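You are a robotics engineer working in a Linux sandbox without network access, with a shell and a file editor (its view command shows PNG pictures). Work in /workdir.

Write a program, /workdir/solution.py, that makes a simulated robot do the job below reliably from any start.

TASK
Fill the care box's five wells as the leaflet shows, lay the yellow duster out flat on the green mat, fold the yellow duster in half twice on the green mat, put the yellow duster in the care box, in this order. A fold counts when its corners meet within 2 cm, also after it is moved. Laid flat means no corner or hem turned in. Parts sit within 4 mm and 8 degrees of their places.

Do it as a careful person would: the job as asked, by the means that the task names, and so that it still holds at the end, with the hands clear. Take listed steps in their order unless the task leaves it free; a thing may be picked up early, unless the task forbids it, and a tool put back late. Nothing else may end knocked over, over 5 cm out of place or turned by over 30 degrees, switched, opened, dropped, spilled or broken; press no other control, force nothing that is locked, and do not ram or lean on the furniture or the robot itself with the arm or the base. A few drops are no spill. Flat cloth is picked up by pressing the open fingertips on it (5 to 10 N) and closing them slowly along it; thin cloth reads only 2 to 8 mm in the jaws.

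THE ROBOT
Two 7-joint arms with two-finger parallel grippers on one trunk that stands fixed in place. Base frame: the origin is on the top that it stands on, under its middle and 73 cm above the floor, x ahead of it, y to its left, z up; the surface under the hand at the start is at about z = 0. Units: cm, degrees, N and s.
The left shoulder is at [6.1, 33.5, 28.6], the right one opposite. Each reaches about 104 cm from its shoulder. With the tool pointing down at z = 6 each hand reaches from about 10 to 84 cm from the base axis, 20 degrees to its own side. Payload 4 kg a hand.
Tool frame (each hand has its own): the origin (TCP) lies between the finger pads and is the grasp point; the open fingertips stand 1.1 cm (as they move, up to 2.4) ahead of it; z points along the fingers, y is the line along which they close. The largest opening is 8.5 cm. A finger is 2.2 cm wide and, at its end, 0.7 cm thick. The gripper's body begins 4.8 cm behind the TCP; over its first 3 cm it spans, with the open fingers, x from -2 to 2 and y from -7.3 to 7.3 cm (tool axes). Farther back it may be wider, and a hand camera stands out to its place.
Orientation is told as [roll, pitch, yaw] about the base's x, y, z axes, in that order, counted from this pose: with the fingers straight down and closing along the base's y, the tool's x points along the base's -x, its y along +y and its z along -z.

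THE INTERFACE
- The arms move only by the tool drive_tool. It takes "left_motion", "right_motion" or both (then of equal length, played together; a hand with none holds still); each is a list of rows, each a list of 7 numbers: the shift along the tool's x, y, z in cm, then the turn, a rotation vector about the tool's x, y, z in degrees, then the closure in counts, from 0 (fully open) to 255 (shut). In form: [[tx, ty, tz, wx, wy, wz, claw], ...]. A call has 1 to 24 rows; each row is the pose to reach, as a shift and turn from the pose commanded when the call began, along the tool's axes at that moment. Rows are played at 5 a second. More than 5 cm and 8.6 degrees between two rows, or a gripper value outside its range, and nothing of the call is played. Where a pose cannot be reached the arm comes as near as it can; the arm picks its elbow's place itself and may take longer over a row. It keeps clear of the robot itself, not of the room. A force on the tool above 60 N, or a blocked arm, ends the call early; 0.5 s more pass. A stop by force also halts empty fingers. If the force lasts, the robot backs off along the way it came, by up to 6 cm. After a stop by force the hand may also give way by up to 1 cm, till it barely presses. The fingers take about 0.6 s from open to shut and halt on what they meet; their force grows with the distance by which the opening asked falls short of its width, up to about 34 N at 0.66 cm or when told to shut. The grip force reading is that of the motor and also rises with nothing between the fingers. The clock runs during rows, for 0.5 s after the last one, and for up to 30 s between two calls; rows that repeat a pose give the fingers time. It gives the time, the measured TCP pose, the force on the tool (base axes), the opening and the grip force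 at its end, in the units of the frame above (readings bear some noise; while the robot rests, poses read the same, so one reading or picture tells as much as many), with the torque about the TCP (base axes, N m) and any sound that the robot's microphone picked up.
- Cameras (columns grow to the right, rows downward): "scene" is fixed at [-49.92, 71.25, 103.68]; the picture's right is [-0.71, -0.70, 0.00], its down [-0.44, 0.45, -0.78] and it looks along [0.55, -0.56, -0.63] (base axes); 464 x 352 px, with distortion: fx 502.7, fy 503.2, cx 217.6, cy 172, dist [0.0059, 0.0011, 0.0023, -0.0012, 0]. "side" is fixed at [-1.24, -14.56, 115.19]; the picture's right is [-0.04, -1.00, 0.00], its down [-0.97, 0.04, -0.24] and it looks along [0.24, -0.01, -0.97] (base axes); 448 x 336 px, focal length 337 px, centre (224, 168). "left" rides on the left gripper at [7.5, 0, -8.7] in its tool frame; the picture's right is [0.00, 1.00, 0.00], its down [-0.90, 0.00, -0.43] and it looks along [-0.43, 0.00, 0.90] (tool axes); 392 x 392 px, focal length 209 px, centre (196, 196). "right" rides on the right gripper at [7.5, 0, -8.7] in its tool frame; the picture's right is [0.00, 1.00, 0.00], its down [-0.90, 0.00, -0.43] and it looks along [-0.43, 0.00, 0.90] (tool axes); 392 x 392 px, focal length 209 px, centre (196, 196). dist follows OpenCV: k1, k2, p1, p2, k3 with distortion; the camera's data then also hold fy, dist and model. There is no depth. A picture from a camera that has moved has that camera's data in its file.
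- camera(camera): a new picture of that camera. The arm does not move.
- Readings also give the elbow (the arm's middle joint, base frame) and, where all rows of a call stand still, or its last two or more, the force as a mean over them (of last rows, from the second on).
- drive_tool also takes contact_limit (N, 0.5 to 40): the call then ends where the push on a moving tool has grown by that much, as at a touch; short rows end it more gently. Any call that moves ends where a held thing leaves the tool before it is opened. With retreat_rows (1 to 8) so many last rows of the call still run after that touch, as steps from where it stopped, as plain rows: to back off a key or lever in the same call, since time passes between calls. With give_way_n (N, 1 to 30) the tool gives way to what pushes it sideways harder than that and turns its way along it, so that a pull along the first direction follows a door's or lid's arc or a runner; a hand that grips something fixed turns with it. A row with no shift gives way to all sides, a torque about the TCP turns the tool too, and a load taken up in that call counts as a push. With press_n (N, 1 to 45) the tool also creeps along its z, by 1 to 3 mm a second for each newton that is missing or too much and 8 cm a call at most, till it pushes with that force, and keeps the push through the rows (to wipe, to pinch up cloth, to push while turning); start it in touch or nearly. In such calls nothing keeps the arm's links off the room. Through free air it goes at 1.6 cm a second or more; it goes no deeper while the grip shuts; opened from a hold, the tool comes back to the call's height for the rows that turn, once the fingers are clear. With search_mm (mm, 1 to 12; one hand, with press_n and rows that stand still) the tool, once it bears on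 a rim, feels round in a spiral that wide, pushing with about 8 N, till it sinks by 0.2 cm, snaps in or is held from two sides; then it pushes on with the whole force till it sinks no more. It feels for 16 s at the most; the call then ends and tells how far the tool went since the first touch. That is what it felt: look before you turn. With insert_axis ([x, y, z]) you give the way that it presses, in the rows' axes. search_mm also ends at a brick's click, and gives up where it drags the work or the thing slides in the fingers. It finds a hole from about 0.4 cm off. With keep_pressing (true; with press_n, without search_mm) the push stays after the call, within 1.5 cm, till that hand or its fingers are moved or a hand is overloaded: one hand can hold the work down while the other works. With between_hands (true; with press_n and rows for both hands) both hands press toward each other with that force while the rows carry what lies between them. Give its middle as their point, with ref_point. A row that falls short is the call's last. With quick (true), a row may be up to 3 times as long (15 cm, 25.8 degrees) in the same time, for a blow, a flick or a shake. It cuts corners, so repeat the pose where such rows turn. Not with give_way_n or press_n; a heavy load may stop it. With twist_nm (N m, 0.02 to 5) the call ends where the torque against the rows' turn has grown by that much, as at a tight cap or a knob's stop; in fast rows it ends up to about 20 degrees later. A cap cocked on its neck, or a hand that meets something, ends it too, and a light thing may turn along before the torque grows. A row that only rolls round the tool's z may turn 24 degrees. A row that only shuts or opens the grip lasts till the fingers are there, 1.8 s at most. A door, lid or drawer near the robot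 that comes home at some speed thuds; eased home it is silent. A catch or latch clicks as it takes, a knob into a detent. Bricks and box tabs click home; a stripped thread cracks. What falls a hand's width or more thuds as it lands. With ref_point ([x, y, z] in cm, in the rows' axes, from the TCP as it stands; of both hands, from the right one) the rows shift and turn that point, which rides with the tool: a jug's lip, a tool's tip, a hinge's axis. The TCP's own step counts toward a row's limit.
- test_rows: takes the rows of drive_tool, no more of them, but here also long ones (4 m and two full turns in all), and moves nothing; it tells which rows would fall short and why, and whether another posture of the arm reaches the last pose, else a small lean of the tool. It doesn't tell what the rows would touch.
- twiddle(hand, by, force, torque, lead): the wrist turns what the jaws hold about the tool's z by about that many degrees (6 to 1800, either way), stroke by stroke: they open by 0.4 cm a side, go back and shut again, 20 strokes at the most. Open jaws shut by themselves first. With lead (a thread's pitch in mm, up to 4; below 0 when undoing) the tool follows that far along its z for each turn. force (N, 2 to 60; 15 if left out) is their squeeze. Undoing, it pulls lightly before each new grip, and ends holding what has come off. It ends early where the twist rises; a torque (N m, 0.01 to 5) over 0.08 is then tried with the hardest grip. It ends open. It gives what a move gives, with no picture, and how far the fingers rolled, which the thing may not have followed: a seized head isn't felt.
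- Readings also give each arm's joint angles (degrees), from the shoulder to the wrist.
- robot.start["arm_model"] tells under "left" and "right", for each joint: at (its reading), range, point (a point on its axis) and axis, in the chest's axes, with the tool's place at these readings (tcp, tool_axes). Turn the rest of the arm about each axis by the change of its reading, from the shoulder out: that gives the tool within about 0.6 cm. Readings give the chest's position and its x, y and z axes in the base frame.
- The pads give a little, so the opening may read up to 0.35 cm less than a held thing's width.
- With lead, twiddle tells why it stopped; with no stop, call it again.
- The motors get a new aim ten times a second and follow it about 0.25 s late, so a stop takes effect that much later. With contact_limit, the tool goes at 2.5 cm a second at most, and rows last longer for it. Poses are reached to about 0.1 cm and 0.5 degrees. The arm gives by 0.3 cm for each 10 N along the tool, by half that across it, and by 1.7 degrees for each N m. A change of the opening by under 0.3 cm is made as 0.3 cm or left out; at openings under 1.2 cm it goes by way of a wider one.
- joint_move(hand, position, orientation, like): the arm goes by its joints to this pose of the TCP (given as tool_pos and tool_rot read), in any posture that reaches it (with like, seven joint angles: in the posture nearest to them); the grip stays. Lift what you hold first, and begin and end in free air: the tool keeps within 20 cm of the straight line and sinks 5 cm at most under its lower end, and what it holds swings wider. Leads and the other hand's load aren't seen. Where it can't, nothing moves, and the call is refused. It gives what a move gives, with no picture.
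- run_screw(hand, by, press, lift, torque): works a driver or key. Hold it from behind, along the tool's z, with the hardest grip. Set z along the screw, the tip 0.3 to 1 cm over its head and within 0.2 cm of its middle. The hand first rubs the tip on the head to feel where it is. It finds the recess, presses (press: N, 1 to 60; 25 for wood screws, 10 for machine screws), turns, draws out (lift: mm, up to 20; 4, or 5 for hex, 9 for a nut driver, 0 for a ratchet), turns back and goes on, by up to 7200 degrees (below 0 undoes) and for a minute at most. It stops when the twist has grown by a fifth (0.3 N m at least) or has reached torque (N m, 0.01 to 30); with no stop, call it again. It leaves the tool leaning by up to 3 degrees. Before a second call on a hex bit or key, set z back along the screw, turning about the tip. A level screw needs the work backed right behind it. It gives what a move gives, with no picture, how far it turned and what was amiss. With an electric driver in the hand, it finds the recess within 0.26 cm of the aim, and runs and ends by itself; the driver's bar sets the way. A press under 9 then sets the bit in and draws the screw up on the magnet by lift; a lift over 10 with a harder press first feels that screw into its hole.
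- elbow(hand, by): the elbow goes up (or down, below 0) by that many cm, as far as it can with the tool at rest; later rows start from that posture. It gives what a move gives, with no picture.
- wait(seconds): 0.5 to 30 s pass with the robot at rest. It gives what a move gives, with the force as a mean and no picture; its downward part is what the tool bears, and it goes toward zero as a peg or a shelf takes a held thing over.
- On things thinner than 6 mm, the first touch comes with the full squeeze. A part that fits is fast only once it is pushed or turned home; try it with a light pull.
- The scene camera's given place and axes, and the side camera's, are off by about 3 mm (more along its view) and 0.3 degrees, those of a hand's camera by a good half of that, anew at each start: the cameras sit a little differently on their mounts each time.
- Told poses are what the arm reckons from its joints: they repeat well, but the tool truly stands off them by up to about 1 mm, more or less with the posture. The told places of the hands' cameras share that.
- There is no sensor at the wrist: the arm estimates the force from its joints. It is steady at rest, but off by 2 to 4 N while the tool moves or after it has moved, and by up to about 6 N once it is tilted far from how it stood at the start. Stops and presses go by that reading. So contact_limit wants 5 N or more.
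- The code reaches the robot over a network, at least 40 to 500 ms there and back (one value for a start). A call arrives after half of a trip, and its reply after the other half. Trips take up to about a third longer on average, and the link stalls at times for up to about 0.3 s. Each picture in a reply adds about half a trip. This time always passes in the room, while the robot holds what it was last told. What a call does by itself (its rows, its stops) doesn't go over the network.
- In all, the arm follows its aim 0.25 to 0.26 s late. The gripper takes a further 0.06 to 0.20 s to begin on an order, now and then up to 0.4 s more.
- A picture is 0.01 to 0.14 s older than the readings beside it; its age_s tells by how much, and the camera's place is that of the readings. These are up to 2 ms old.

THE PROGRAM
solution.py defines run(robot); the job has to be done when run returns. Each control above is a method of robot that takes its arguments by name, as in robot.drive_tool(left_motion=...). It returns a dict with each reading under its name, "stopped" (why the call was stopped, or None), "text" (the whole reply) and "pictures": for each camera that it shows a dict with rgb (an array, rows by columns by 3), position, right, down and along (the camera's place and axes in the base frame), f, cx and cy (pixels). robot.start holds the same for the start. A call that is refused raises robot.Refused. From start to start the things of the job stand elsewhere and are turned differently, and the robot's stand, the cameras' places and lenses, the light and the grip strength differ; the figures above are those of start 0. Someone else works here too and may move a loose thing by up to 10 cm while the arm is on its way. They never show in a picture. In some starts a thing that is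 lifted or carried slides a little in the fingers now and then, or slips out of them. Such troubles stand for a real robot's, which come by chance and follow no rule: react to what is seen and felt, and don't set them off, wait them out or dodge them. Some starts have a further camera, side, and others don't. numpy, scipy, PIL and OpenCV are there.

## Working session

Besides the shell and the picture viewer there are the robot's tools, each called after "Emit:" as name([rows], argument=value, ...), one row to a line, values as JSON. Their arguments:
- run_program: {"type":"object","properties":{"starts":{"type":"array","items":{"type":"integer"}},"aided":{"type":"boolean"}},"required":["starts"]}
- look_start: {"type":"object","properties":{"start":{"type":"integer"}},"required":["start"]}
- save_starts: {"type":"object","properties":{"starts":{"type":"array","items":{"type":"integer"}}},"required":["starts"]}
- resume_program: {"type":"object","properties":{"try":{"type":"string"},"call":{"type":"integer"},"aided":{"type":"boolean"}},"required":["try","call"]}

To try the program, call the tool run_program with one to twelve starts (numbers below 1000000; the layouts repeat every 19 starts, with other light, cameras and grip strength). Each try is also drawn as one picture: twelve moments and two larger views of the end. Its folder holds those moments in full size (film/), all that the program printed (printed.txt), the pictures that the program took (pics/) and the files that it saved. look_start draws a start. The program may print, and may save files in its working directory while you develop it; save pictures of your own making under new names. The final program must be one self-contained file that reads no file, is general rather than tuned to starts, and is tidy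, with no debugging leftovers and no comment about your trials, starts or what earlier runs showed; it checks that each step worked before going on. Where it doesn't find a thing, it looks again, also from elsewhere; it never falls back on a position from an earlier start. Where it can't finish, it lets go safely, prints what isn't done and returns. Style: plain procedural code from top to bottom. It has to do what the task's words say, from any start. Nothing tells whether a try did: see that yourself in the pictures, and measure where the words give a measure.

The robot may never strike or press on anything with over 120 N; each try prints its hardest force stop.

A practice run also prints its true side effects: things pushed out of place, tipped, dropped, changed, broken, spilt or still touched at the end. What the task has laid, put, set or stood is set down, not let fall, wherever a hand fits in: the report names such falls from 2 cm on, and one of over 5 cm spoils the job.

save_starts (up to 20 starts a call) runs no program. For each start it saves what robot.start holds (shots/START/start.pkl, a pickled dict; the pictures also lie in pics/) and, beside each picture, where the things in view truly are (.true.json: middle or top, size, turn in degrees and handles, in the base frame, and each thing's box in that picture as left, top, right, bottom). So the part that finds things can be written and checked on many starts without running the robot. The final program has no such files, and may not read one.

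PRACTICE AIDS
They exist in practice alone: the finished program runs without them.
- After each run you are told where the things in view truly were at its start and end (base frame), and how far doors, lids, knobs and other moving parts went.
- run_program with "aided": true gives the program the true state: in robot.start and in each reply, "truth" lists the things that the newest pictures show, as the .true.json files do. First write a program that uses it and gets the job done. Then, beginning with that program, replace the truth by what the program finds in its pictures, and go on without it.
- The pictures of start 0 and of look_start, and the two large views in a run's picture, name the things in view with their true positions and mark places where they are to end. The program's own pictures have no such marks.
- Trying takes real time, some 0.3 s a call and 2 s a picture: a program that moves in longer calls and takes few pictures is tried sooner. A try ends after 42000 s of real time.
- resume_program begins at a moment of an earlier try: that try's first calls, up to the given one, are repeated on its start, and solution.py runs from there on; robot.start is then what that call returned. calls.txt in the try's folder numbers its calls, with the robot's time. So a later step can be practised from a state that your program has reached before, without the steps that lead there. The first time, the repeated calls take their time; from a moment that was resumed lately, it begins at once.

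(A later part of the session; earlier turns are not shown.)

```bash
cd /workdir; ls; ls runs | tail -30; wc -l dev/*.py
```

```text
dev
pics
runs
shots
solution.py
start0
v
005_start9
006_start0
006_start1
006_start11
006_start13
006_start17
006_start2
006_start3
006_start4
006_start5
006_start6
006_start7
006_start9
007_start7
008_start7
009_start7
010_start7
011_start7
012_start0
012_start1
012_start11
012_start13
012_start17
012_start2
012_start3
012_start4
012_start5
012_start6
012_start8
012_start9
  153 dev/c1.py
   24 dev/c2.py
  161 dev/c3.py
   16 dev/e1.py
   12 dev/e10.py
   18 dev/e2.py
   23 dev/e3.py
   69 dev/e4.py
   21 dev/e5.py
   11 dev/e6.py
   18 dev/e7.py
   11 dev/e8.py
   12 dev/e9.py
   19 dev/fv.py
   19 dev/kin.py
  110 dev/lib0.py
  230 dev/lib1.py
   60 dev/mock.py
   12 dev/mont.py
   20 dev/pm.py
   12 dev/t1.py
 1031 total
```

```bash
cd /workdir; cat dev/lib1.py
```

```text
import numpy as np, cv2, pickle, time
from scipy.spatial.transform import Rotation as Rot
from scipy import ndimage
np.set_printoptions(precision=1, suppress=True, linewidth=200)
R0 = np.diag([-1.0, 1.0, -1.0])
UP = np.array([0, 0, 1.0])
HANDS = ('left', 'right')
SH = {'left': np.array([6, 33, 28.58]), 'right': np.array([6, -33, 28.58])}
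TIP = 2.35
S = {}
T0 = time.time()
def log(*a):
    with open('log.txt', 'a') as f:
        print('[%5.1f|%4.0f|%d]' % (S['last']['clock'], time.time() - T0, S['calls']), *a, file=f)
def unit(v):
    v = np.array(v, float); return v / np.linalg.norm(v)
def wrap(a):
    return (a + 180) % 360 - 180
def head(v):
    return float(np.degrees(np.arctan2(v[1], v[0])))
def way(a):
    return np.array([np.cos(np.radians(a)), np.sin(np.radians(a)), 0])
def at(p, z):
    return np.array([p[0], p[1], z], float)
def turn(axis, deg):
    return Rot.from_rotvec(unit(axis) * deg, degrees=True).as_matrix()
def rpy(*a):
    return Rot.from_euler('xyz', a, degrees=True).as_matrix() @ R0
def meas(h):
    r = S['last']
    return np.array(r[h + '_tool_pos'], float), rpy(*r[h + '_tool_rot'])
def claw(gap):
    return float(np.interp(gap, [-1, 0, 4.17, 5.24, 8.52], [255, 229, 126.5, 100, 0]))
def init(robot):
    S.update(robot=robot, last=robot.start, n=0, calls=0)
    if 'clock' not in robot.start: S['last'] = robot.wait(seconds=0.5)
    st = S['last']
    S['cmd'] = {h: meas(h) for h in HANDS}
    S['claw'] = {h: 255 if st[h + '_finger_gap'] < 1.2 else claw(st[h + '_finger_gap']) for h in HANDS}
def natural(h, p, R):
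    w = np.array(p, float) - 30.95 * R[:, 2] - SH[h]
    d = np.linalg.norm(w); a, b = 42.08, 31.44
    az = np.arctan2(w[1], w[0]); dd = np.clip(d, 12, a + b - .01)
    q4 = np.pi - np.arccos((a * a + b * b - dd * dd) / (2 * a * b))
    q2 = np.arccos(w[2] / d) - np.arccos((a * a + dd * dd - b * b) / (2 * a * dd))
    M = Rot.from_euler('ZY', [az, q2 + q4]).as_matrix().T @ R @ np.diag([-1., -1, 1])
    q5, q6, q7 = np.arctan2(M[1, 2], M[0, 2]), np.arccos(np.clip(M[2, 2], -1, 1)), np.arctan2(M[2, 1], -M[2, 0])
    s = 1 if h == 'left' else -1
    return np.degrees([-s * az, q2, 0, q4, s * q5, q6, s * q7]), d
def easy(h, p, R):
    q, d = natural(h, p, R)
    return 28 <= d <= 70.5 and q[5] < 104
def downward(yaw):
    return turn(UP, yaw) @ np.diag([1., -1, -1])
def lean(h, tip, yaw):
    """pose with the fingertips at tip, leaning along the arm as little as its reach needs"""
    side = np.cross(tip - SH[h], UP)
    for t in sorted(np.arange(-45, 70, 1.0), key=abs):
        R = turn(side, t) @ downward(yaw)
        if easy(h, tip - TIP * R[:, 2], R):
            return tip - TIP * R[:, 2], R
    log('NO LEAN', h, tip)
    return tip + TIP * UP, downward(yaw)
def level(h, tip, yaw):
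    for t in sorted(np.arange(-32, 50, 1.0), key=abs):
        R = turn(way(yaw - 90), t) @ downward(yaw)
        p = tip - TIP * R[:, 2] + UP * 1.1 * abs(R[2, 0])
        if easy(h, p, R):
            return p, R, t
def play(paths, **kw):
    n = max(len(p) for p in paths.values())
    for k in range(0, n, 24):
        args = {}
        for h, p in paths.items():
            p = (p + [p[-1]] * (n - len(p)))[k:k + 24]
            p0, Rc = S['cmd'][h]
            args[h + '_motion'] = [[*map(float, Rc.T @ (q - p0)), *map(float, Rot.from_matrix(Rc.T @ R).as_rotvec(degrees=True)), float(c)] for q, R, c in p]
            S['cmd'][h] = (np.array(p[-1][0], float), p[-1][1]); S['claw'][h] = p[-1][2]
        r = S['last'] = S['robot'].drive_tool(**args, **kw); S['calls'] += 1
        for h in paths:
            if r['stopped'] or 'press_n' in kw or np.linalg.norm(meas(h)[0] - S['cmd'][h][0]) > 0.7:
                if 'press_n' not in kw: log('SHORT', h, S['cmd'][h][0], meas(h)[0], r[h + '_joint angles'], [l for l in r['text'].split('\n') if not l.startswith(('left', 'right', 'chest', 'clock'))])
                S['cmd'][h] = meas(h)
                if 'press_n' in kw and not r['stopped']:
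                    S['cmd'][h] = (meas(h)[0] + 0.03 * kw['press_n'] * meas(h)[1][:, 2], meas(h)[1])
        if r['stopped']:
            log('STOPPED', r['stopped']); break
    return r
def move(ways, step=4.5, hold=0, **kw):
    """ways: hand -> list of (pos, R) or (pos, R, claw)"""
    m = max(len(w) for w in ways.values())
    pts = {h: [(*S['cmd'][h], S['claw'][h])] for h in ways}
    for h, w in ways.items():
        for g in w + [w[-1]] * (m - len(w)):
            pts[h].append((np.array(g[0], float), g[1], g[2] if len(g) > 2 else pts[h][-1][2]))
    cost = [max(max(np.linalg.norm(p[i + 1][0] - p[i][0]) / step, np.degrees(Rot.from_matrix(p[i][1].T @ p[i + 1][1]).magnitude()) / 8, 1e-3) for p in pts.values()) for i in range(m)]
    ends = np.concatenate([[0], np.cumsum(cost)])
    n = int(np.ceil(ends[-1])); paths = {h: [] for h in ways}
    for t in np.linspace(0, ends[-1], n + 1)[1:]:
        i = min(np.searchsorted(ends, t) - 1, m - 1); f = (t - ends[i]) / cost[i]
        for h, p in pts.items():
            v = Rot.from_matrix(p[i][1].T @ p[i + 1][1]).as_rotvec()
            paths[h].append((p[i][0] + f * (p[i + 1][0] - p[i][0]), p[i][1] @ Rot.from_rotvec(v * f).as_matrix(), p[i + 1][2]))
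    return play({h: p + [p[-1]] * hold for h, p in paths.items()}, **kw)
def jmove(h, p, R):
    q, d = natural(h, p, R)
    S['last'] = S['robot'].joint_move(hand=h, position=[float(v) for v in p], orientation=[float(v) for v in Rot.from_matrix(R @ R0).as_euler('xyz', degrees=True)], like=[float(v) for v in q]); S['calls'] += 1
    S['cmd'][h] = meas(h)
def snap(cam, tag=None):
    r = S['robot'].camera(camera=cam); S['calls'] += 1
    p = r['pictures'][cam]
    S['n'] += 1
    pickle.dump({'pic': p, 'truth': r.get('truth'), 'read': {k: v for k, v in S['last'].items() if k not in ('pictures', 'truth', 'text')}}, open('p%02d_%s.pkl' % (S['n'], tag or cam), 'wb'))
    return p
def show(h, tag=''):
    r = S['last']
    log(tag, h, r[h + '_tool_pos'], 'F', r[h + '_wrist_force'], 'gap', r[h + '_finger_gap'], 'gf', r[h + '_grip_force'], 'q', np.round(r[h + '_joint angles']).astype(int))
def thing(name, key=None):
    for t in S['last'].get('truth') or []:
        if t['name'] == name and (key is None or key in t): return t
def du(tag=''):
    t = thing('yellow duster')
    log(tag, 'duster', t and (t['own_corners'], t['top_z'], t['lies_open']))
def project(pic, P):
    d = np.asarray(P, float) - pic['position']
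    z = np.maximum(d @ pic['along'], 1e-3)
    return np.stack([pic['cx'] + pic['f'] * (d @ pic['right']) / z, pic['cy'] + pic['f'] * (d @ pic['down']) / z], -1)
CELL = 0.2
def flat_view(pic, centre, half, z):
    n = int(2 * half / CELL)
    g = (np.arange(n) - (n - 1) / 2) * CELL
    P = np.stack([*np.meshgrid(centre[0] + g, centre[1] + g, indexing='ij'), np.full((n, n), z)], -1)
    uv = project(pic, P).astype(np.float32) - 0.5
    return cv2.remap(pic['rgb'], uv[..., 0], uv[..., 1], cv2.INTER_LINEAR), P
def yellow(rgb):
    r, g, b = np.moveaxis(cv2.GaussianBlur(rgb.astype(np.float32), (0, 0), 0.8), -1, 0)
    y = (r + g) / 2 - b
    sat = y / (r + 10)
    core = (sat > 0.45) & (g > 0.65 * r) & (g < 1.05 * r) & (y > 40)
    if core.sum() < 50: return core
    return (r > 0.97 * g) & (g > 0.65 * r) & ((y > 0.5 * np.median(y[core])) | (sat > 0.42) & (y > 25))
def outline(pic, centre, half=30, z=0.4):
    im, P = flat_view(pic, centre, half, z)
    m = cv2.morphologyEx(yellow(im).astype(np.uint8), cv2.MORPH_CLOSE, np.ones((3, 3), np.uint8))
    c = max(cv2.findContours(m, cv2.RETR_EXTERNAL, cv2.CHAIN_APPROX_NONE)[0], key=cv2.contourArea)[:, 0]
    c = ndimage.gaussian_filter1d(P[c[:, 1], c[:, 0], :2], 1.5, axis=0, mode='wrap')
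    s = np.concatenate([[0], np.cumsum(np.linalg.norm(np.diff(np.vstack([c, c[:1]]), axis=0), axis=1))])
    t = np.arange(0, s[-1], 0.25)
    c = np.stack([np.interp(t, s[:-1], c[:, k], period=s[-1]) for k in range(2)], 1)
    if area(c) < 0: c = c[::-1]
    return c
def cross(a, b):
    return a[..., 0] * b[..., 1] - a[..., 1] * b[..., 0]
def area(c):
    return cross(c, np.roll(c, -1, 0)).sum() / 2
def angles(c, near, far):
    a = np.roll(c, far, 0) - np.roll(c, near, 0); b = np.roll(c, -far, 0) - np.roll(c, -near, 0)
    return np.degrees(np.arctan2(cross(b, a), (a * b).sum(1))) % 360, a, b
def tips(c):
    sharp = angles(c, 0, 8)[0]
    ang, a, b = angles(c, 3, 20)
    out = []
    for i in np.flatnonzero((sharp == ndimage.minimum_filter1d(sharp, 21, mode='wrap')) & (sharp < 145)):
        u = head(b[i]) + ang[i] / 2
        out.append(dict(i=i, p=at(c[i], 0), inward=wrap(u), angle=ang[i], sharp=sharp[i]))
    return out
def pinch_pose(h, tip, yaw, spin=0):
    best = None
    az = head(tip - SH[h])
    for dy in range(-90, 91, 10):
        for y in (yaw + dy, yaw + dy + 180):
            y = az + wrap(y - az)
            lv = level(h, tip, y)
            if lv:
                cost = abs(dy) + abs(lv[2]) * 1.2 + 2 * max(0, abs(y - az) - 100) + 2 * max(0, abs(y + spin - az) - 100) + 0.05 * abs(y - az)
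                if best is None or cost < best[0]: best = (cost, lv[0], lv[1], y, lv[2], dy)
    log('pinch pose', h, tip, 'yaw %.0f tilt %.0f dev %.0f' % best[3:])
    return best[1:4]
def yaw_now(h):
    R = S['cmd'][h][1]
    v = np.cross(R[:, 2], -UP); n = np.linalg.norm(v)
    if n > 1e-6: R = turn(v, np.degrees(np.arcsin(min(n, 1)))) @ R
    return head(R[:, 0])
def tip_now(h):
    p, R = S['cmd'][h]
    return p + TIP * R[:, 2]
def glide(h, pts, yaws=None):
    """waypoints for the fingertips along pts"""
    cur, y0 = tip_now(h), yaw_now(h)
    out = []
    for k, p in enumerate(pts):
        az0, az1 = head(cur - SH[h]), head(p - SH[h])
        y0 = az0 + wrap(y0 - az0)
        y1 = y0 if yaws is None else az1 + wrap(yaws[k] - az1)
        for f in (0.25, 0.5, 0.75, 1):
            out.append(lean(h, cur + (p - cur) * f, y0 + (y1 - y0) * f))
        cur, y0 = p, y1
    return out
def pinch(poses, gap=4.0, force=7, rows=6):
    ways = {}
    for h, (p, R, y) in poses.items():
        ways[h] = [(*w, claw(gap)) for w in glide(h, [p + TIP * R[:, 2] + UP * 10], [y])[:-1]] + [(p + UP * 9, R), (p + UP * 0.4, R)]
    move(ways)
    cs = [claw(gap)] * 3 + list(np.linspace(claw(gap), 255, rows + 1)[1:]) + [255] * 2
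    play({h: [(*S['cmd'][h], c) for c in cs] for h in poses}, press_n=force)
    for h in poses: show(h, 'pinch')
def release(hands, gap=4.0):
    play({h: [(S['cmd'][h][0] + UP * z, S['cmd'][h][1], claw(gap)) for z in (0, 0, 0, 1, 3, 6)] for h in hands})

def stay(hands, cs, dz=None, **kw):
    dz = [0] * len(cs) if dz is None else dz
    return play({h: [(S['cmd'][h][0] + UP * z, S['cmd'][h][1], c) for c, z in zip(cs, dz)] for h in hands}, **kw)
def shows(hands, tag=''):
    for h in hands: show(h, tag)
def park(mat):
    return np.array([32, mat[1] - 40, 24.0])
def look(mat, tag, centre=None, z=37):
    centre = mat if centre is None else centre
    ways = {'left': [(*w, 0) for w in glide('left', [at(centre, z) + [2, 0, 0]], [0])]}
    ways['right'] = glide('right', [at(tip_now('right'), 20) * .7 + .3 * park(mat), park(mat)], [yaw_now('right'), 30])[1::2]
    move(ways)
    c = outline(snap('left', tag), centre)
    T = tips(c); du(tag)
    log('area %.0f' % area(c), [(t['p'][:2].round(1).tolist(), int(t['angle']), int(t['sharp'])) for t in T])
    return c, T
def hover(poses, gap):
    ways = {}
    for h, (p, R, y) in poses.items():
        ways[h] = [(*w, claw(gap)) for w in glide(h, [p + TIP * R[:, 2] + UP * 10], [y])[:-1]] + [(p + UP * 9, R), (p + UP * 0.3, R)]
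    move(ways)
```

```bash
cd /workdir; cat dev/c1.py
```

```text
SIDE = 31.2
def eye_pose(h, centre, height, yaw=0):
    for dz in range(0, 30, 2):
        for pitch in (8, 14, 20, 26, 32):
            R = turn(way(yaw - 90), pitch) @ downward(yaw)
            z = height - dz
            p = at(centre, z) - way(yaw) * z * np.tan(np.radians(pitch - 8)) - R @ [7.5, 0, -8.7]
            if easy(h, p, R):
                return p, R
def askew(h):
    q = natural(h, *meas(h))[0]
    return np.abs(wrap(q - S['last'][h + '_joint angles'])).max()
def travel(goals):
    """free-air moves to poses, hands open"""
    ways = {}
    for h, (p, R) in goals.items():
        y = yaw_of(R); tip = p + TIP * R[:, 2]; cur = tip_now(h)
        up = [at(cur, max(cur[2], min(tip[2], 14)))]
        ways[h] = [(*w, 0) for w in glide(h, up + [tip], [yaw_now(h), y])[3:-1]] + [(p, R, 0)]
    move(ways)
def yaw_of(R):
    v = np.cross(R[:, 2], -UP); n = np.linalg.norm(v)
    if n > 1e-6: R = turn(v, np.degrees(np.arcsin(min(n, 1)))) @ R
    return head(R[:, 0])
def look(mat, tag, centre=None, z=52):
    centre = mat if centre is None else centre
    pose = eye_pose('left', centre, z)
    travel({'left': pose, 'right': lean('right', park(mat), 30)})
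    if askew('left') > 60: show('left', 'ASKEW'); jmove('left', *pose)
    if askew('right') > 60: show('right', 'ASKEW'); jmove('right', *lean('right', park(mat), 30))
    c = outline(snap('left', tag), centre, 34)
    T = tips(c); du(tag)
    log('area %.0f' % area(c), [(t['p'][:2].round(1).tolist(), int(t['angle']), int(t['sharp'])) for t in T])
    return c, T
def grip_pose(h, tip, closing, spin=0, strict=1):
    """pose for a pinch whose jaws close along the heading closing, or as near to it as the arm allows"""
    best = None
    az = head(tip - SH[h])
    for dy in range(-90, 91, 10):
        for y in (closing + 90 + dy, closing - 90 + dy):
            y = az + wrap(y - az)
            lv = level(h, tip, y)
            if lv:
                cost = strict * abs(dy) + abs(lv[2]) * 1.2 + 2 * max(0, abs(y - az) - 110) + 2 * max(0, abs(y + spin - az) - 110) + 0.05 * abs(y - az)
                if best is None or cost < best[0]: best = (cost, lv[0], lv[1], y, lv[2], dy)
    log('grip pose', h, tip, 'yaw %.0f tilt %.0f dev %.0f' % best[3:])
    return best[1:4]
def pinch(poses, gap=4.2, force=7):
    """returns the hands that hold cloth after a short lift"""
    hover(poses, gap)
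    cs = [claw(gap)] * 3 + list(np.linspace(claw(gap), 255, 7)[1:]) + [255] * 2
    r = stay(poses, cs, press_n=force)
    for k in range(2):
        if r['stopped']:
            now = min(claw(r[h + '_finger_gap']) for h in poses)
            r = stay(poses, list(np.linspace(now, 255, 6)[1:]) + [255] * 2, press_n=force)
    shows(poses, 'pinch')
    S['gripped'] = {h: tip_now(h) for h in poses}
    stay(poses, [255] * 5, [0.2, 0.5, 1.2, 2.2, 2.2]); shows(poses, 'lifted')
    return [h for h in poses if S['last'][h + '_finger_gap'] > 0.1]
def grasp(spots, gap=4.2):
    """spots: hand -> (tip, closing heading, inward heading, spin, strictness)"""
    held = []
    for k in range(3):
        poses = {h: grip_pose(h, p + k * 0.9 * way(inward), closing + (0, 0, 45)[k], spin, strict) for h, (p, closing, inward, spin, strict) in spots.items() if h not in held}
        held += pinch(poses, gap + 0.5 * k)
        if len(held) == len(spots): return True
        log('MISSED', k, held)
    release(held)
    return False
def swing(keys, step=4.5, hold=0, flat_end=False):
    """keys: (middle, turn, widening) of the hands that hold the cloth"""
    g = S['hold']; ways = {}
    mid = np.mean([p for p, y in g.values()], 0)
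    for h, (p, y) in g.items():
        arm = at(p - mid, 0); n = np.linalg.norm(arm)
        pts = [m + (turn(UP, t) @ arm * (1 + e / 2 / n) if n > 1 else 0) for m, t, e in keys]
        ways[h] = glide(h, pts, [y + t for m, t, e in keys])
        if flat_end:
            lv = level(h, pts[-1], y + keys[-1][1])
            if lv: ways[h][-1] = lv[:2]
    r = move(ways, step=step, hold=hold)
    if r['stopped']:
        shows(g, 'lost')
    return r
def note(hands):
    S['hold'] = {h: (tip_now(h), yaw_now(h)) for h in hands}
    return at(np.mean([p for p, y in S['hold'].values()], 0), 0)
def iron(hands, out, gap=4.6):
    """set the fingertips down and open them along the mat, which smooths the pinched ridge"""
    play({h: [(at(S['cmd'][h][0], level(h, at(tip_now(h), 0.5), yaw_now(h))[0][2]), S['cmd'][h][1], 255)] * 2 for h in hands})
    gaps = [0, 0] + list(np.linspace(0, gap, 6)[1:]) + [gap]
    play({h: [(S['cmd'][h][0] + out * g * 0.4, S['cmd'][h][1], claw(g) if g else 255) for g in gaps] for h in hands}, press_n=5)
    shows(hands, 'ironed')
    stay(hands, [claw(gap)] * 3, [1, 3, 7])
def spread(a, b, centre, mat, clean):
    """a, b: tips"""
    if abs(wrap(90 - head(a['p'] - b['p']))) > 90: a, b = b, a
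    spin = wrap(90 - head(a['p'] - b['p']))
    e = unit(a['p'] - b['p']); n = np.cross(e, UP); ahead = n @ (a['p'] - centre) > 0
    out = n if ahead else -n
    final = clean and ahead
    if clean:
        spots = {h: (at(t['p'] - 2.5 * out - s * 1.7 * e, 0.3), head(out), head(-out - s * e), spin, 3 if final else 0.3) for h, t, s in (('left', a, 1), ('right', b, -1))}
    else:
        spots = {h: (at(t['p'] + 2.6 * way(t['inward']), 0.3), t['inward'] + 90, t['inward'], spin, 1) for h, t in (('left', a), ('right', b))}
    if not grasp(spots): return None
    m0 = note(HANDS); w = np.linalg.norm(tip_now('left') - tip_now('right'))
    d = 1 if final else -1
    y = mat[1] - 1 + max(0, w - 28) / 2
    x0, x1 = (mat[0] - 20, mat[0] + 15) if final else (mat[0] + 26, mat[0] + 26 - 39)
    top = np.array([x0, y, 32 if clean else 34])
    log('spread w %.1f spin %.0f final %d' % (w, spin, final))
    swing([(at(m0, 8), 0, 0), (at(.7 * m0 + .3 * top, 25), .3 * spin, 0), (at(.3 * m0 + .7 * top, 34), .7 * spin, 0), (top, spin, 0.3)], hold=2); du('curtain'); shows(HANDS)
    snap('left', 'curt')
    swing([(np.array([x0 + (x1 - x0) * f, y, z]), spin, .3) for f, z in ((.25, 26), (.8, 6), (.98, 2), (1, 1.2))], step=3.5, flat_end=final); du('laid'); shows(HANDS)
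    if final:
        iron(HANDS, way(0))
    else:
        release(HANDS)
    return np.array([x1, y, 0]), d, w
def square(c):
    (x, y), (w, h), a = cv2.minAreaRect(c.astype(np.float32))
    a = (a + 45) % 90 - 45
    u, v = way(a), way(a + 90)
    su, sv = c @ u[:2], c @ v[:2]
    return (su.max() + su.min()) / 2 * u + (sv.max() + sv.min()) / 2 * v, a, np.ptp(su), np.ptp(sv)
def fold_one(c, mat):
    m, a, lx, ly = square(c); log('square', m, a, lx, ly)
    spots = {h: (at(m + s * (ly / 2 - 2.6) * way(a + 90), .3), a, a - s * 90, -a, 5) for h, s in (('left', 1), ('right', -1))}
    if not grasp(spots): return
    m0 = note(HANDS); du('ridge'); snap('left', 'ridge')
    x1 = mat[0] + 4.6 + 5.5; y = mat[1] - 2
    swing([(at(m0, 12), 0, 0), (np.array([x1 - 23, y, 17]), -a, .2)], hold=2); du('hang'); snap('left', 'hang')
    swing([(np.array([x1 - dx, y, z]), -a, .2) for dx, z in ((15, 12), (3, 2.5), (0, 1.2))], step=3); du('laid'); shows(HANDS)
    release(HANDS, 5)
def fold_two(c, mat):
    m, a, lx, ly = square(c); log('square', m, a, lx, ly)
    if not grasp({'left': (at(m, .5), a + 90, a, -a, 5)}, 4.6): return
    m0 = note(['left']); du('ridge'); snap('left', 'ridge')
    y1 = mat[1] - 14; x = mat[0] + 4.6
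    swing([(at(m0, 12), 0, 0), (np.array([x, y1 + 23, 17]), -a, 0)], hold=2); du('hang'); snap('left', 'hang'); snap('scene')
    swing([(np.array([x, y1 + dy, z]), -a, 0) for dy, z in ((15, 12), (3, 3), (0, 1.6))], step=3); du('laid'); show('left')
    release(['left'], 5)
def stow(c, mat):
    m, a, lx, ly = square(c); log('square', m, a, lx, ly)
    box = mat + [4.6, -37, 0]
    travel({'left': lean('left', at(mat + [0, 15, 0], 30), 0)})
    if not grasp({'right': (at(m - (ly / 2 - 2.6) * way(a + 90), .8), a + 90, a + 90, -a, 5)}, 4.6): return
    m0 = note(['right']); du('ridge'); snap('right', 'ridge')
    swing([(at(m0 + [0, -2, 0], 7), 0, 0), (at(box + [0, 10, 0], 9), -a, 0), (at(box, 8), -a, 0), (at(box + [0, -5, 0], 4), -a, 0), (at(box + [0, -6.5, 0], 2.4), -a, 0)], step=2.5); du('inbox'); snap('right', 'inbox')
    release(['right'], 5)
    travel({'right': eye_pose('right', box, 35)}); snap('right', 'end'); du('end')
```

```bash
cd /workdir; cat dev/c3.py dev/e10.py
```

```text
def spread_of():
    C = np.array(thing('yellow duster')['own_corners'])
    D = sorted(round(float(np.linalg.norm(C[i] - C[j])), 1) for i in range(4) for j in range(i))
    log('SPREAD', D)
def close_in(hands, gap, force, shift=None):
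    """shut the jaws along the cloth while pressing, ease the press, lift a little; returns the hands that hold"""
    for k in range(3):
        fs = [0] * (3 if k == 0 else 0) + list(np.linspace(0, 1, 7)[1:]) + [1.2]
        r = play({h: [(S['cmd'][h][0] + (0 if shift is None else shift * min(f, 1) * gap / 2), S['cmd'][h][1], claw(gap * (1 - f)) if f < 1 else 255) for f in fs] for h in hands}, press_n=force)
        if not r['stopped']: break
        gap = max(r[h + '_finger_gap'] for h in hands)
    shows(hands, 'pinch')
    play({h: [(meas(h)[0] + UP * 0.2, S['cmd'][h][1], 255)] * 2 for h in hands}); shows(hands, 'eased')
    stay(hands, [255] * 3, [0.5, 1.3, 2.2]); shows(hands, 'lifted')
    return [h for h in hands if S['last'][h + '_finger_gap'] > 0.1]
def grasp(spots, gap=4.2, force=7):
    held = []
    for k in range(3):
        poses = {h: grip_pose(h, p + k * 0.9 * way(inward), closing + (0, 0, 45)[k], spin, strict) for h, (p, closing, inward, spin, strict) in spots.items() if h not in held}
        hover(poses, gap + 0.5 * k)
        held += close_in(list(poses), gap + 0.5 * k, force)
        if len(held) == len(spots): return True
        log('MISSED', k, held)
    if held: release(held)
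    return False
def lay_keys(end, d, length, run, last=((2.5, 2.5), (0, 1.2))):
    return [at(end - d * s, z) for s, z in ((run, length + 2.8), (run - 6.5, length + 0.3), (run - 13, length - 2.6), *last)]
def iron(hands, out, gap=4.6):
    ways = {}
    for h in hands:
        p, R, t = level(h, at(tip_now(h) - 2.0 * out, 0.6), yaw_now(h))
        ways[h] = [(p, R)]
    move(ways, step=1.2); du('down')
    gaps = [0, 0] + list(np.linspace(0, gap, 6)[1:]) + [gap] * 3
    fw = [0, 0] + list(np.linspace(0, gap / 2, 6)[1:]) + [gap / 2 + s for s in (1, 2, 3)]
    play({h: [(S['cmd'][h][0] + out * f, S['cmd'][h][1], claw(g) if g else 255) for g, f in zip(gaps, fw)] for h in hands}, press_n=5)
    shows(hands, 'ironed'); du()
    stay(hands, [claw(gap)] * 3, [1, 3, 7])
def spread(a, b, centre, mat, clean):
    if abs(wrap(90 - head(a['p'] - b['p']))) > 90: a, b = b, a
    spin = wrap(90 - head(a['p'] - b['p']))
    e = unit(a['p'] - b['p']); n = np.cross(e, UP); ahead = n @ (a['p'] - centre) > 0
    out = n if ahead else -n
    final = clean and ahead
    if clean:
        spots = {h: (at(t['p'] - 2.5 * out - s * 1.6 * e, 0.3), head(out), head(-out - s * e), spin, 3 if final else 0.3) for h, t, s in (('left', a, 1), ('right', b, -1))}
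    else:
        spots = {h: (at(t['p'] + 2.7 * way(t['inward']), 0.3), t['inward'] + 90, t['inward'], spin, 1) for h, t in (('left', a), ('right', b))}
    if not grasp(spots, force=7 if clean else 5): return None
    m0 = note(HANDS); w = np.linalg.norm(tip_now('left') - tip_now('right'))
    more = max(0.3, 24 - w)
    y = mat[1] - 1 + max(0, w - 28) / 2
    if final:
        keys = lay_keys(np.array([mat[0] + 12, y, 0]), way(0), 26.8, min(35, mat[0] - 3), ((2, 5.2), (0, 3.6)))
    elif clean:
        keys = lay_keys(np.array([26, y, 0]), way(180), 26.8, mat[0] + 1)
    else:
        keys = [np.array([x, y, z]) for x, z in ((mat[0] + 27, 33), (mat[0] + 12, 24), (27, 2.5), (25, 1.2))]
    top = keys[0]
    log('spread w %.1f spin %.0f clean %d final %d' % (w, spin, clean, final))
    swing([(at(m0, 8), 0, 0), (at(.7 * m0 + .3 * top, 25), .3 * spin, 0), (at(.3 * m0 + .7 * top, top[2] + 2), .7 * spin, more / 2), (top, spin, more)], hold=2); du('curtain'); shows(HANDS)
    swing([(k, spin, more) for k in keys[1:]], step=3.5, flat_end=final); du('laid'); shows(HANDS)
    ends = [tip_now(h) for h in HANDS]
    if final and min(S['last'][h + '_finger_gap'] for h in HANDS) > 0.1:
        iron(HANDS, way(0))
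    else:
        release(HANDS)
    return dict(ends=[at(p, 0) for p in ends], back=way(180 if final else 0), sure=[bool(t.get('sure')) for t in (a, b)])
def drag(t, mat):
    end = np.array([mat[0] + 3, mat[1] - 17, 0]); d = way(-90)
    spin = wrap(90 - t['inward'])
    if not grasp({'left': (at(t['p'] + 2.5 * way(t['inward']), 0.3), t['inward'] + 90, t['inward'], spin, 1)}): return None
    m0 = note(['left']); top = at(end - 48 * d, 45)
    az = head(top - SH['left']); y0 = S['hold']['left'][1]
    spin = az + np.clip(wrap(y0 + spin - az), -100, 60) - y0
    swing([(at(m0, 8), 0, 0), (at((m0 + top) / 2, 42), spin / 2, 0), (top, spin, 0)], hold=2); du('hang'); show('left')
    swing([(at(end - s * d, z), spin, 0) for s, z in ((28, 30), (3, 3), (0, 1.2))], step=4); du('laid')
    release(['left'])
    return dict(ends=[end], back=-d, sure=[False])
def hems(c, T):
    """pairs of tips joined by a straight run of the outline as long as a side"""
    out = []; n = len(c)
    for a in T:
        for b in T:
            k = (b['i'] - a['i']) % n; w = np.linalg.norm(b['p'] - a['p'])
            if not (25 < w < 33.5 and k * 0.25 < w + 4): continue
            e = (b['p'] - a['p'])[:2] / w
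            run = c[(a['i'] + np.arange(k)) % n]
            bow = np.abs(cross(e, run - a['p'][:2])).max()
            sides = [c[(a['i'] - 32) % n] - c[(a['i'] - 4) % n], c[(b['i'] + 32) % n] - c[(b['i'] + 4) % n]]
            off = [abs(wrap(head(s) - head(e) - 90)) for s in sides]
            if bow < 2.2:
                out.append(dict(a=a, b=b, w=w, bow=bow, off=off, cost=sum(min(o, 40) for o in off) + 6 * abs(w - SIDE) + 8 * bow))
    return sorted(out, key=lambda h: h['cost'])
def flatness(c):
    m, a, lx, ly = square(c)
    cut = max(np.linalg.norm(c - (m + s * lx / 2 * way(a) + t * ly / 2 * way(a + 90))[:2], axis=1).min() for s in (1, -1) for t in (1, -1))
    log('flatness', m, 'a %.1f size %.1f %.1f cut %.1f area %.0f' % (a, lx, ly, cut, area(c)))
    return min(lx, ly) > 30 and cut < 2 and area(c) > 940
def flatten(mat, heap):
    c, T = look(mat, 'heap', heap, 46)
    last = None; tries = 0
    for n in range(8):
        if last is None:
            last = drag(max(T, key=lambda t: t['p'][0]), mat); tries = 0
        else:
            tries += 1
            mid = np.mean(last['ends'], 0); centre = at(c.mean(0), 0)
            deep = max(T, key=lambda t: (t['p'] - mid) @ last['back']); deep['sure'] = True
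            H = [h for h in hems(c, T) if deep is h['a'] or deep is h['b']]
            log('deep', deep['p'], [(h['a']['p'][:2].round().tolist(), h['b']['p'][:2].round().tolist(), round(h['w'], 1), round(h['bow'], 1), np.round(h['off']).tolist(), int(h['cost'])) for h in H])
            if H and len(last['ends']) == 2:
                h = H[0]
                last = spread(h['a'], h['b'], centre, mat, max(h['off']) < 20 and h['w'] > 29.3)
            else:
                end = last['ends'][int(np.argmax(last['sure']))]
                last = spread(deep, min([t for t in T if t is not deep], key=lambda t: np.linalg.norm(t['p'] - end)), centre, mat, False)
        centre = mat if last is None else np.mean(last['ends'], 0) + last['back'] * (19 if len(last['ends']) == 1 else 14)
        c, T = look(mat, 'op%d' % n, centre)
        if flatness(c): return c
def fold_one(c, mat):
    m, a, lx, ly = square(c)
    spots = {h: (at(m + s * (ly / 2 - 2.0) * way(a + 90), .3), a, a - s * 90, -a, 5) for h, s in (('left', 1), ('right', -1))}
    if not grasp(spots, 4.6): return
    m0 = note(HANDS); du('ridge')
    keys = lay_keys(mat + [11, -3, 0], way(0), 14.2, 27)
    swing([(at(m0, 13), 0, 0), (keys[0], -a, .2)], hold=1); du('hang')
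    swing([(k, -a, .2) for k in keys[1:]], step=3); du('laid'); shows(HANDS)
    release(HANDS, 5)
def side_by_side(h, tip, a, swing_out):
    tilt = {'left': -12, 'right': 20}[h]
    R = turn(way(a), swing_out) @ turn(way(a - 90), tilt) @ downward(a)
    return tip - TIP * R[:, 2] + UP * 1.1 * abs(np.sin(np.radians(tilt))), R
def fold_two(c, mat, gap, force):
    m, a, lx, ly = square(c); log('square', m, a, lx, ly)
    offs = {'left': lx / 2 - 2.3, 'right': 2.0 - lx / 2}
    ways = {}
    for h in HANDS:
        p, R = side_by_side(h, at(m + offs[h] * way(a), .75), a, 0)
        ways[h] = [(*w, claw(gap)) for w in glide(h, [p + UP * 10 - 14 * at(R[:, 2], 0) - ([0, 12, 0] if h == 'right' else 0 * UP)], [a])[:-1]] + [(p + UP * 6 - 4 * at(R[:, 2], 0), R), (p, R)]
    move(ways); shows(HANDS, 'hover')
    held = close_in(HANDS, gap, force); du('ridge')
    keys = lay_keys(mat + [4.6, -16, 0], way(-90), 14.2, 27)
    def pair(keys):
        out = lambda k: float(np.clip(1.8 * (k[1] - 12), 0, 40) * min(1, (k[2] - 1.2) / 7))
        return {h: [side_by_side(h, k + offs[h] * way(b), b, out(k) * (h == 'right')) for k, b in keys] for h in HANDS}
    move(pair([(at(m, 8), a), (at(.7 * m + .3 * keys[0], 14), a / 2), (keys[0], 0)]), hold=1); du('hang'); shows(HANDS); snap('left', 'hang')
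    move(pair([(k, 0) for k in keys[1:4]] + [(keys[4] + UP * .2, 0)]), step=3); du('laid'); shows(HANDS)
    release(HANDS, 5)
def stow(c, mat):
    m, a, lx, ly = square(c); log('square', m, a, lx, ly)
    box = mat + [4.6, -37, 0]; gap = 4.6
    travel({'left': lean('left', at(mat + [0, 15, 0], 30), 0)})
    R = turn(way(a), 7) @ downward(a); tip = at(m - (ly / 2 - 1.6) * way(a + 90), .6)
    p = tip - TIP * R[:, 2] + UP * 0.6
    move({'right': [(*w, claw(gap)) for w in glide('right', [tip + UP * 12], [a])[:-1]] + [(p + UP * 8, R), (p, R)]})
    close_in(['right'], gap, 14, way(a + 90))
    m0 = note(['right']); snap('right', 'ridge')
    swing([(at(m0 + [0, -2, 0], 6), 0, 0), (at(box + [0, 10, 0], 8), -a, 0), (at(box, 7), -a, 0), (at(box + [0, -4, 0], 4), -a, 0), (at(box + [0, -5.5, 0], 2.4), -a, 0)], step=2.5); du('inbox')
    release(['right'], 5)
    travel({'right': eye_pose('right', box, 35)}); snap('right', 'end'); du('end'); spread_of()
def run(robot):
    init(robot)
    mat = at(thing('green mat')['top'], 0); heap = at(thing('yellow duster')['centre'], 0)
    variant = int(abs(heap[0] * 10 + heap[1] * 70)) % 4
    jmove('right', *lean('right', park(mat), 30))
    jmove('left', *eye_pose('left', heap, 46))
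    c = flatten(mat, heap)
    if c is None: return
    fold_one(c, mat); c, T = look(mat, 'fold1', mat + [4, -3, 0], z=42); spread_of()
    log('VARIANT', variant)
    fold_two(c, mat, *((4.6, 16), (6, 16), (6, 10), (5.2, 22))[variant]); c, T = look(mat, 'fold2', mat + [4, -9, 0], z=35); spread_of()
    stow(c, mat)
```

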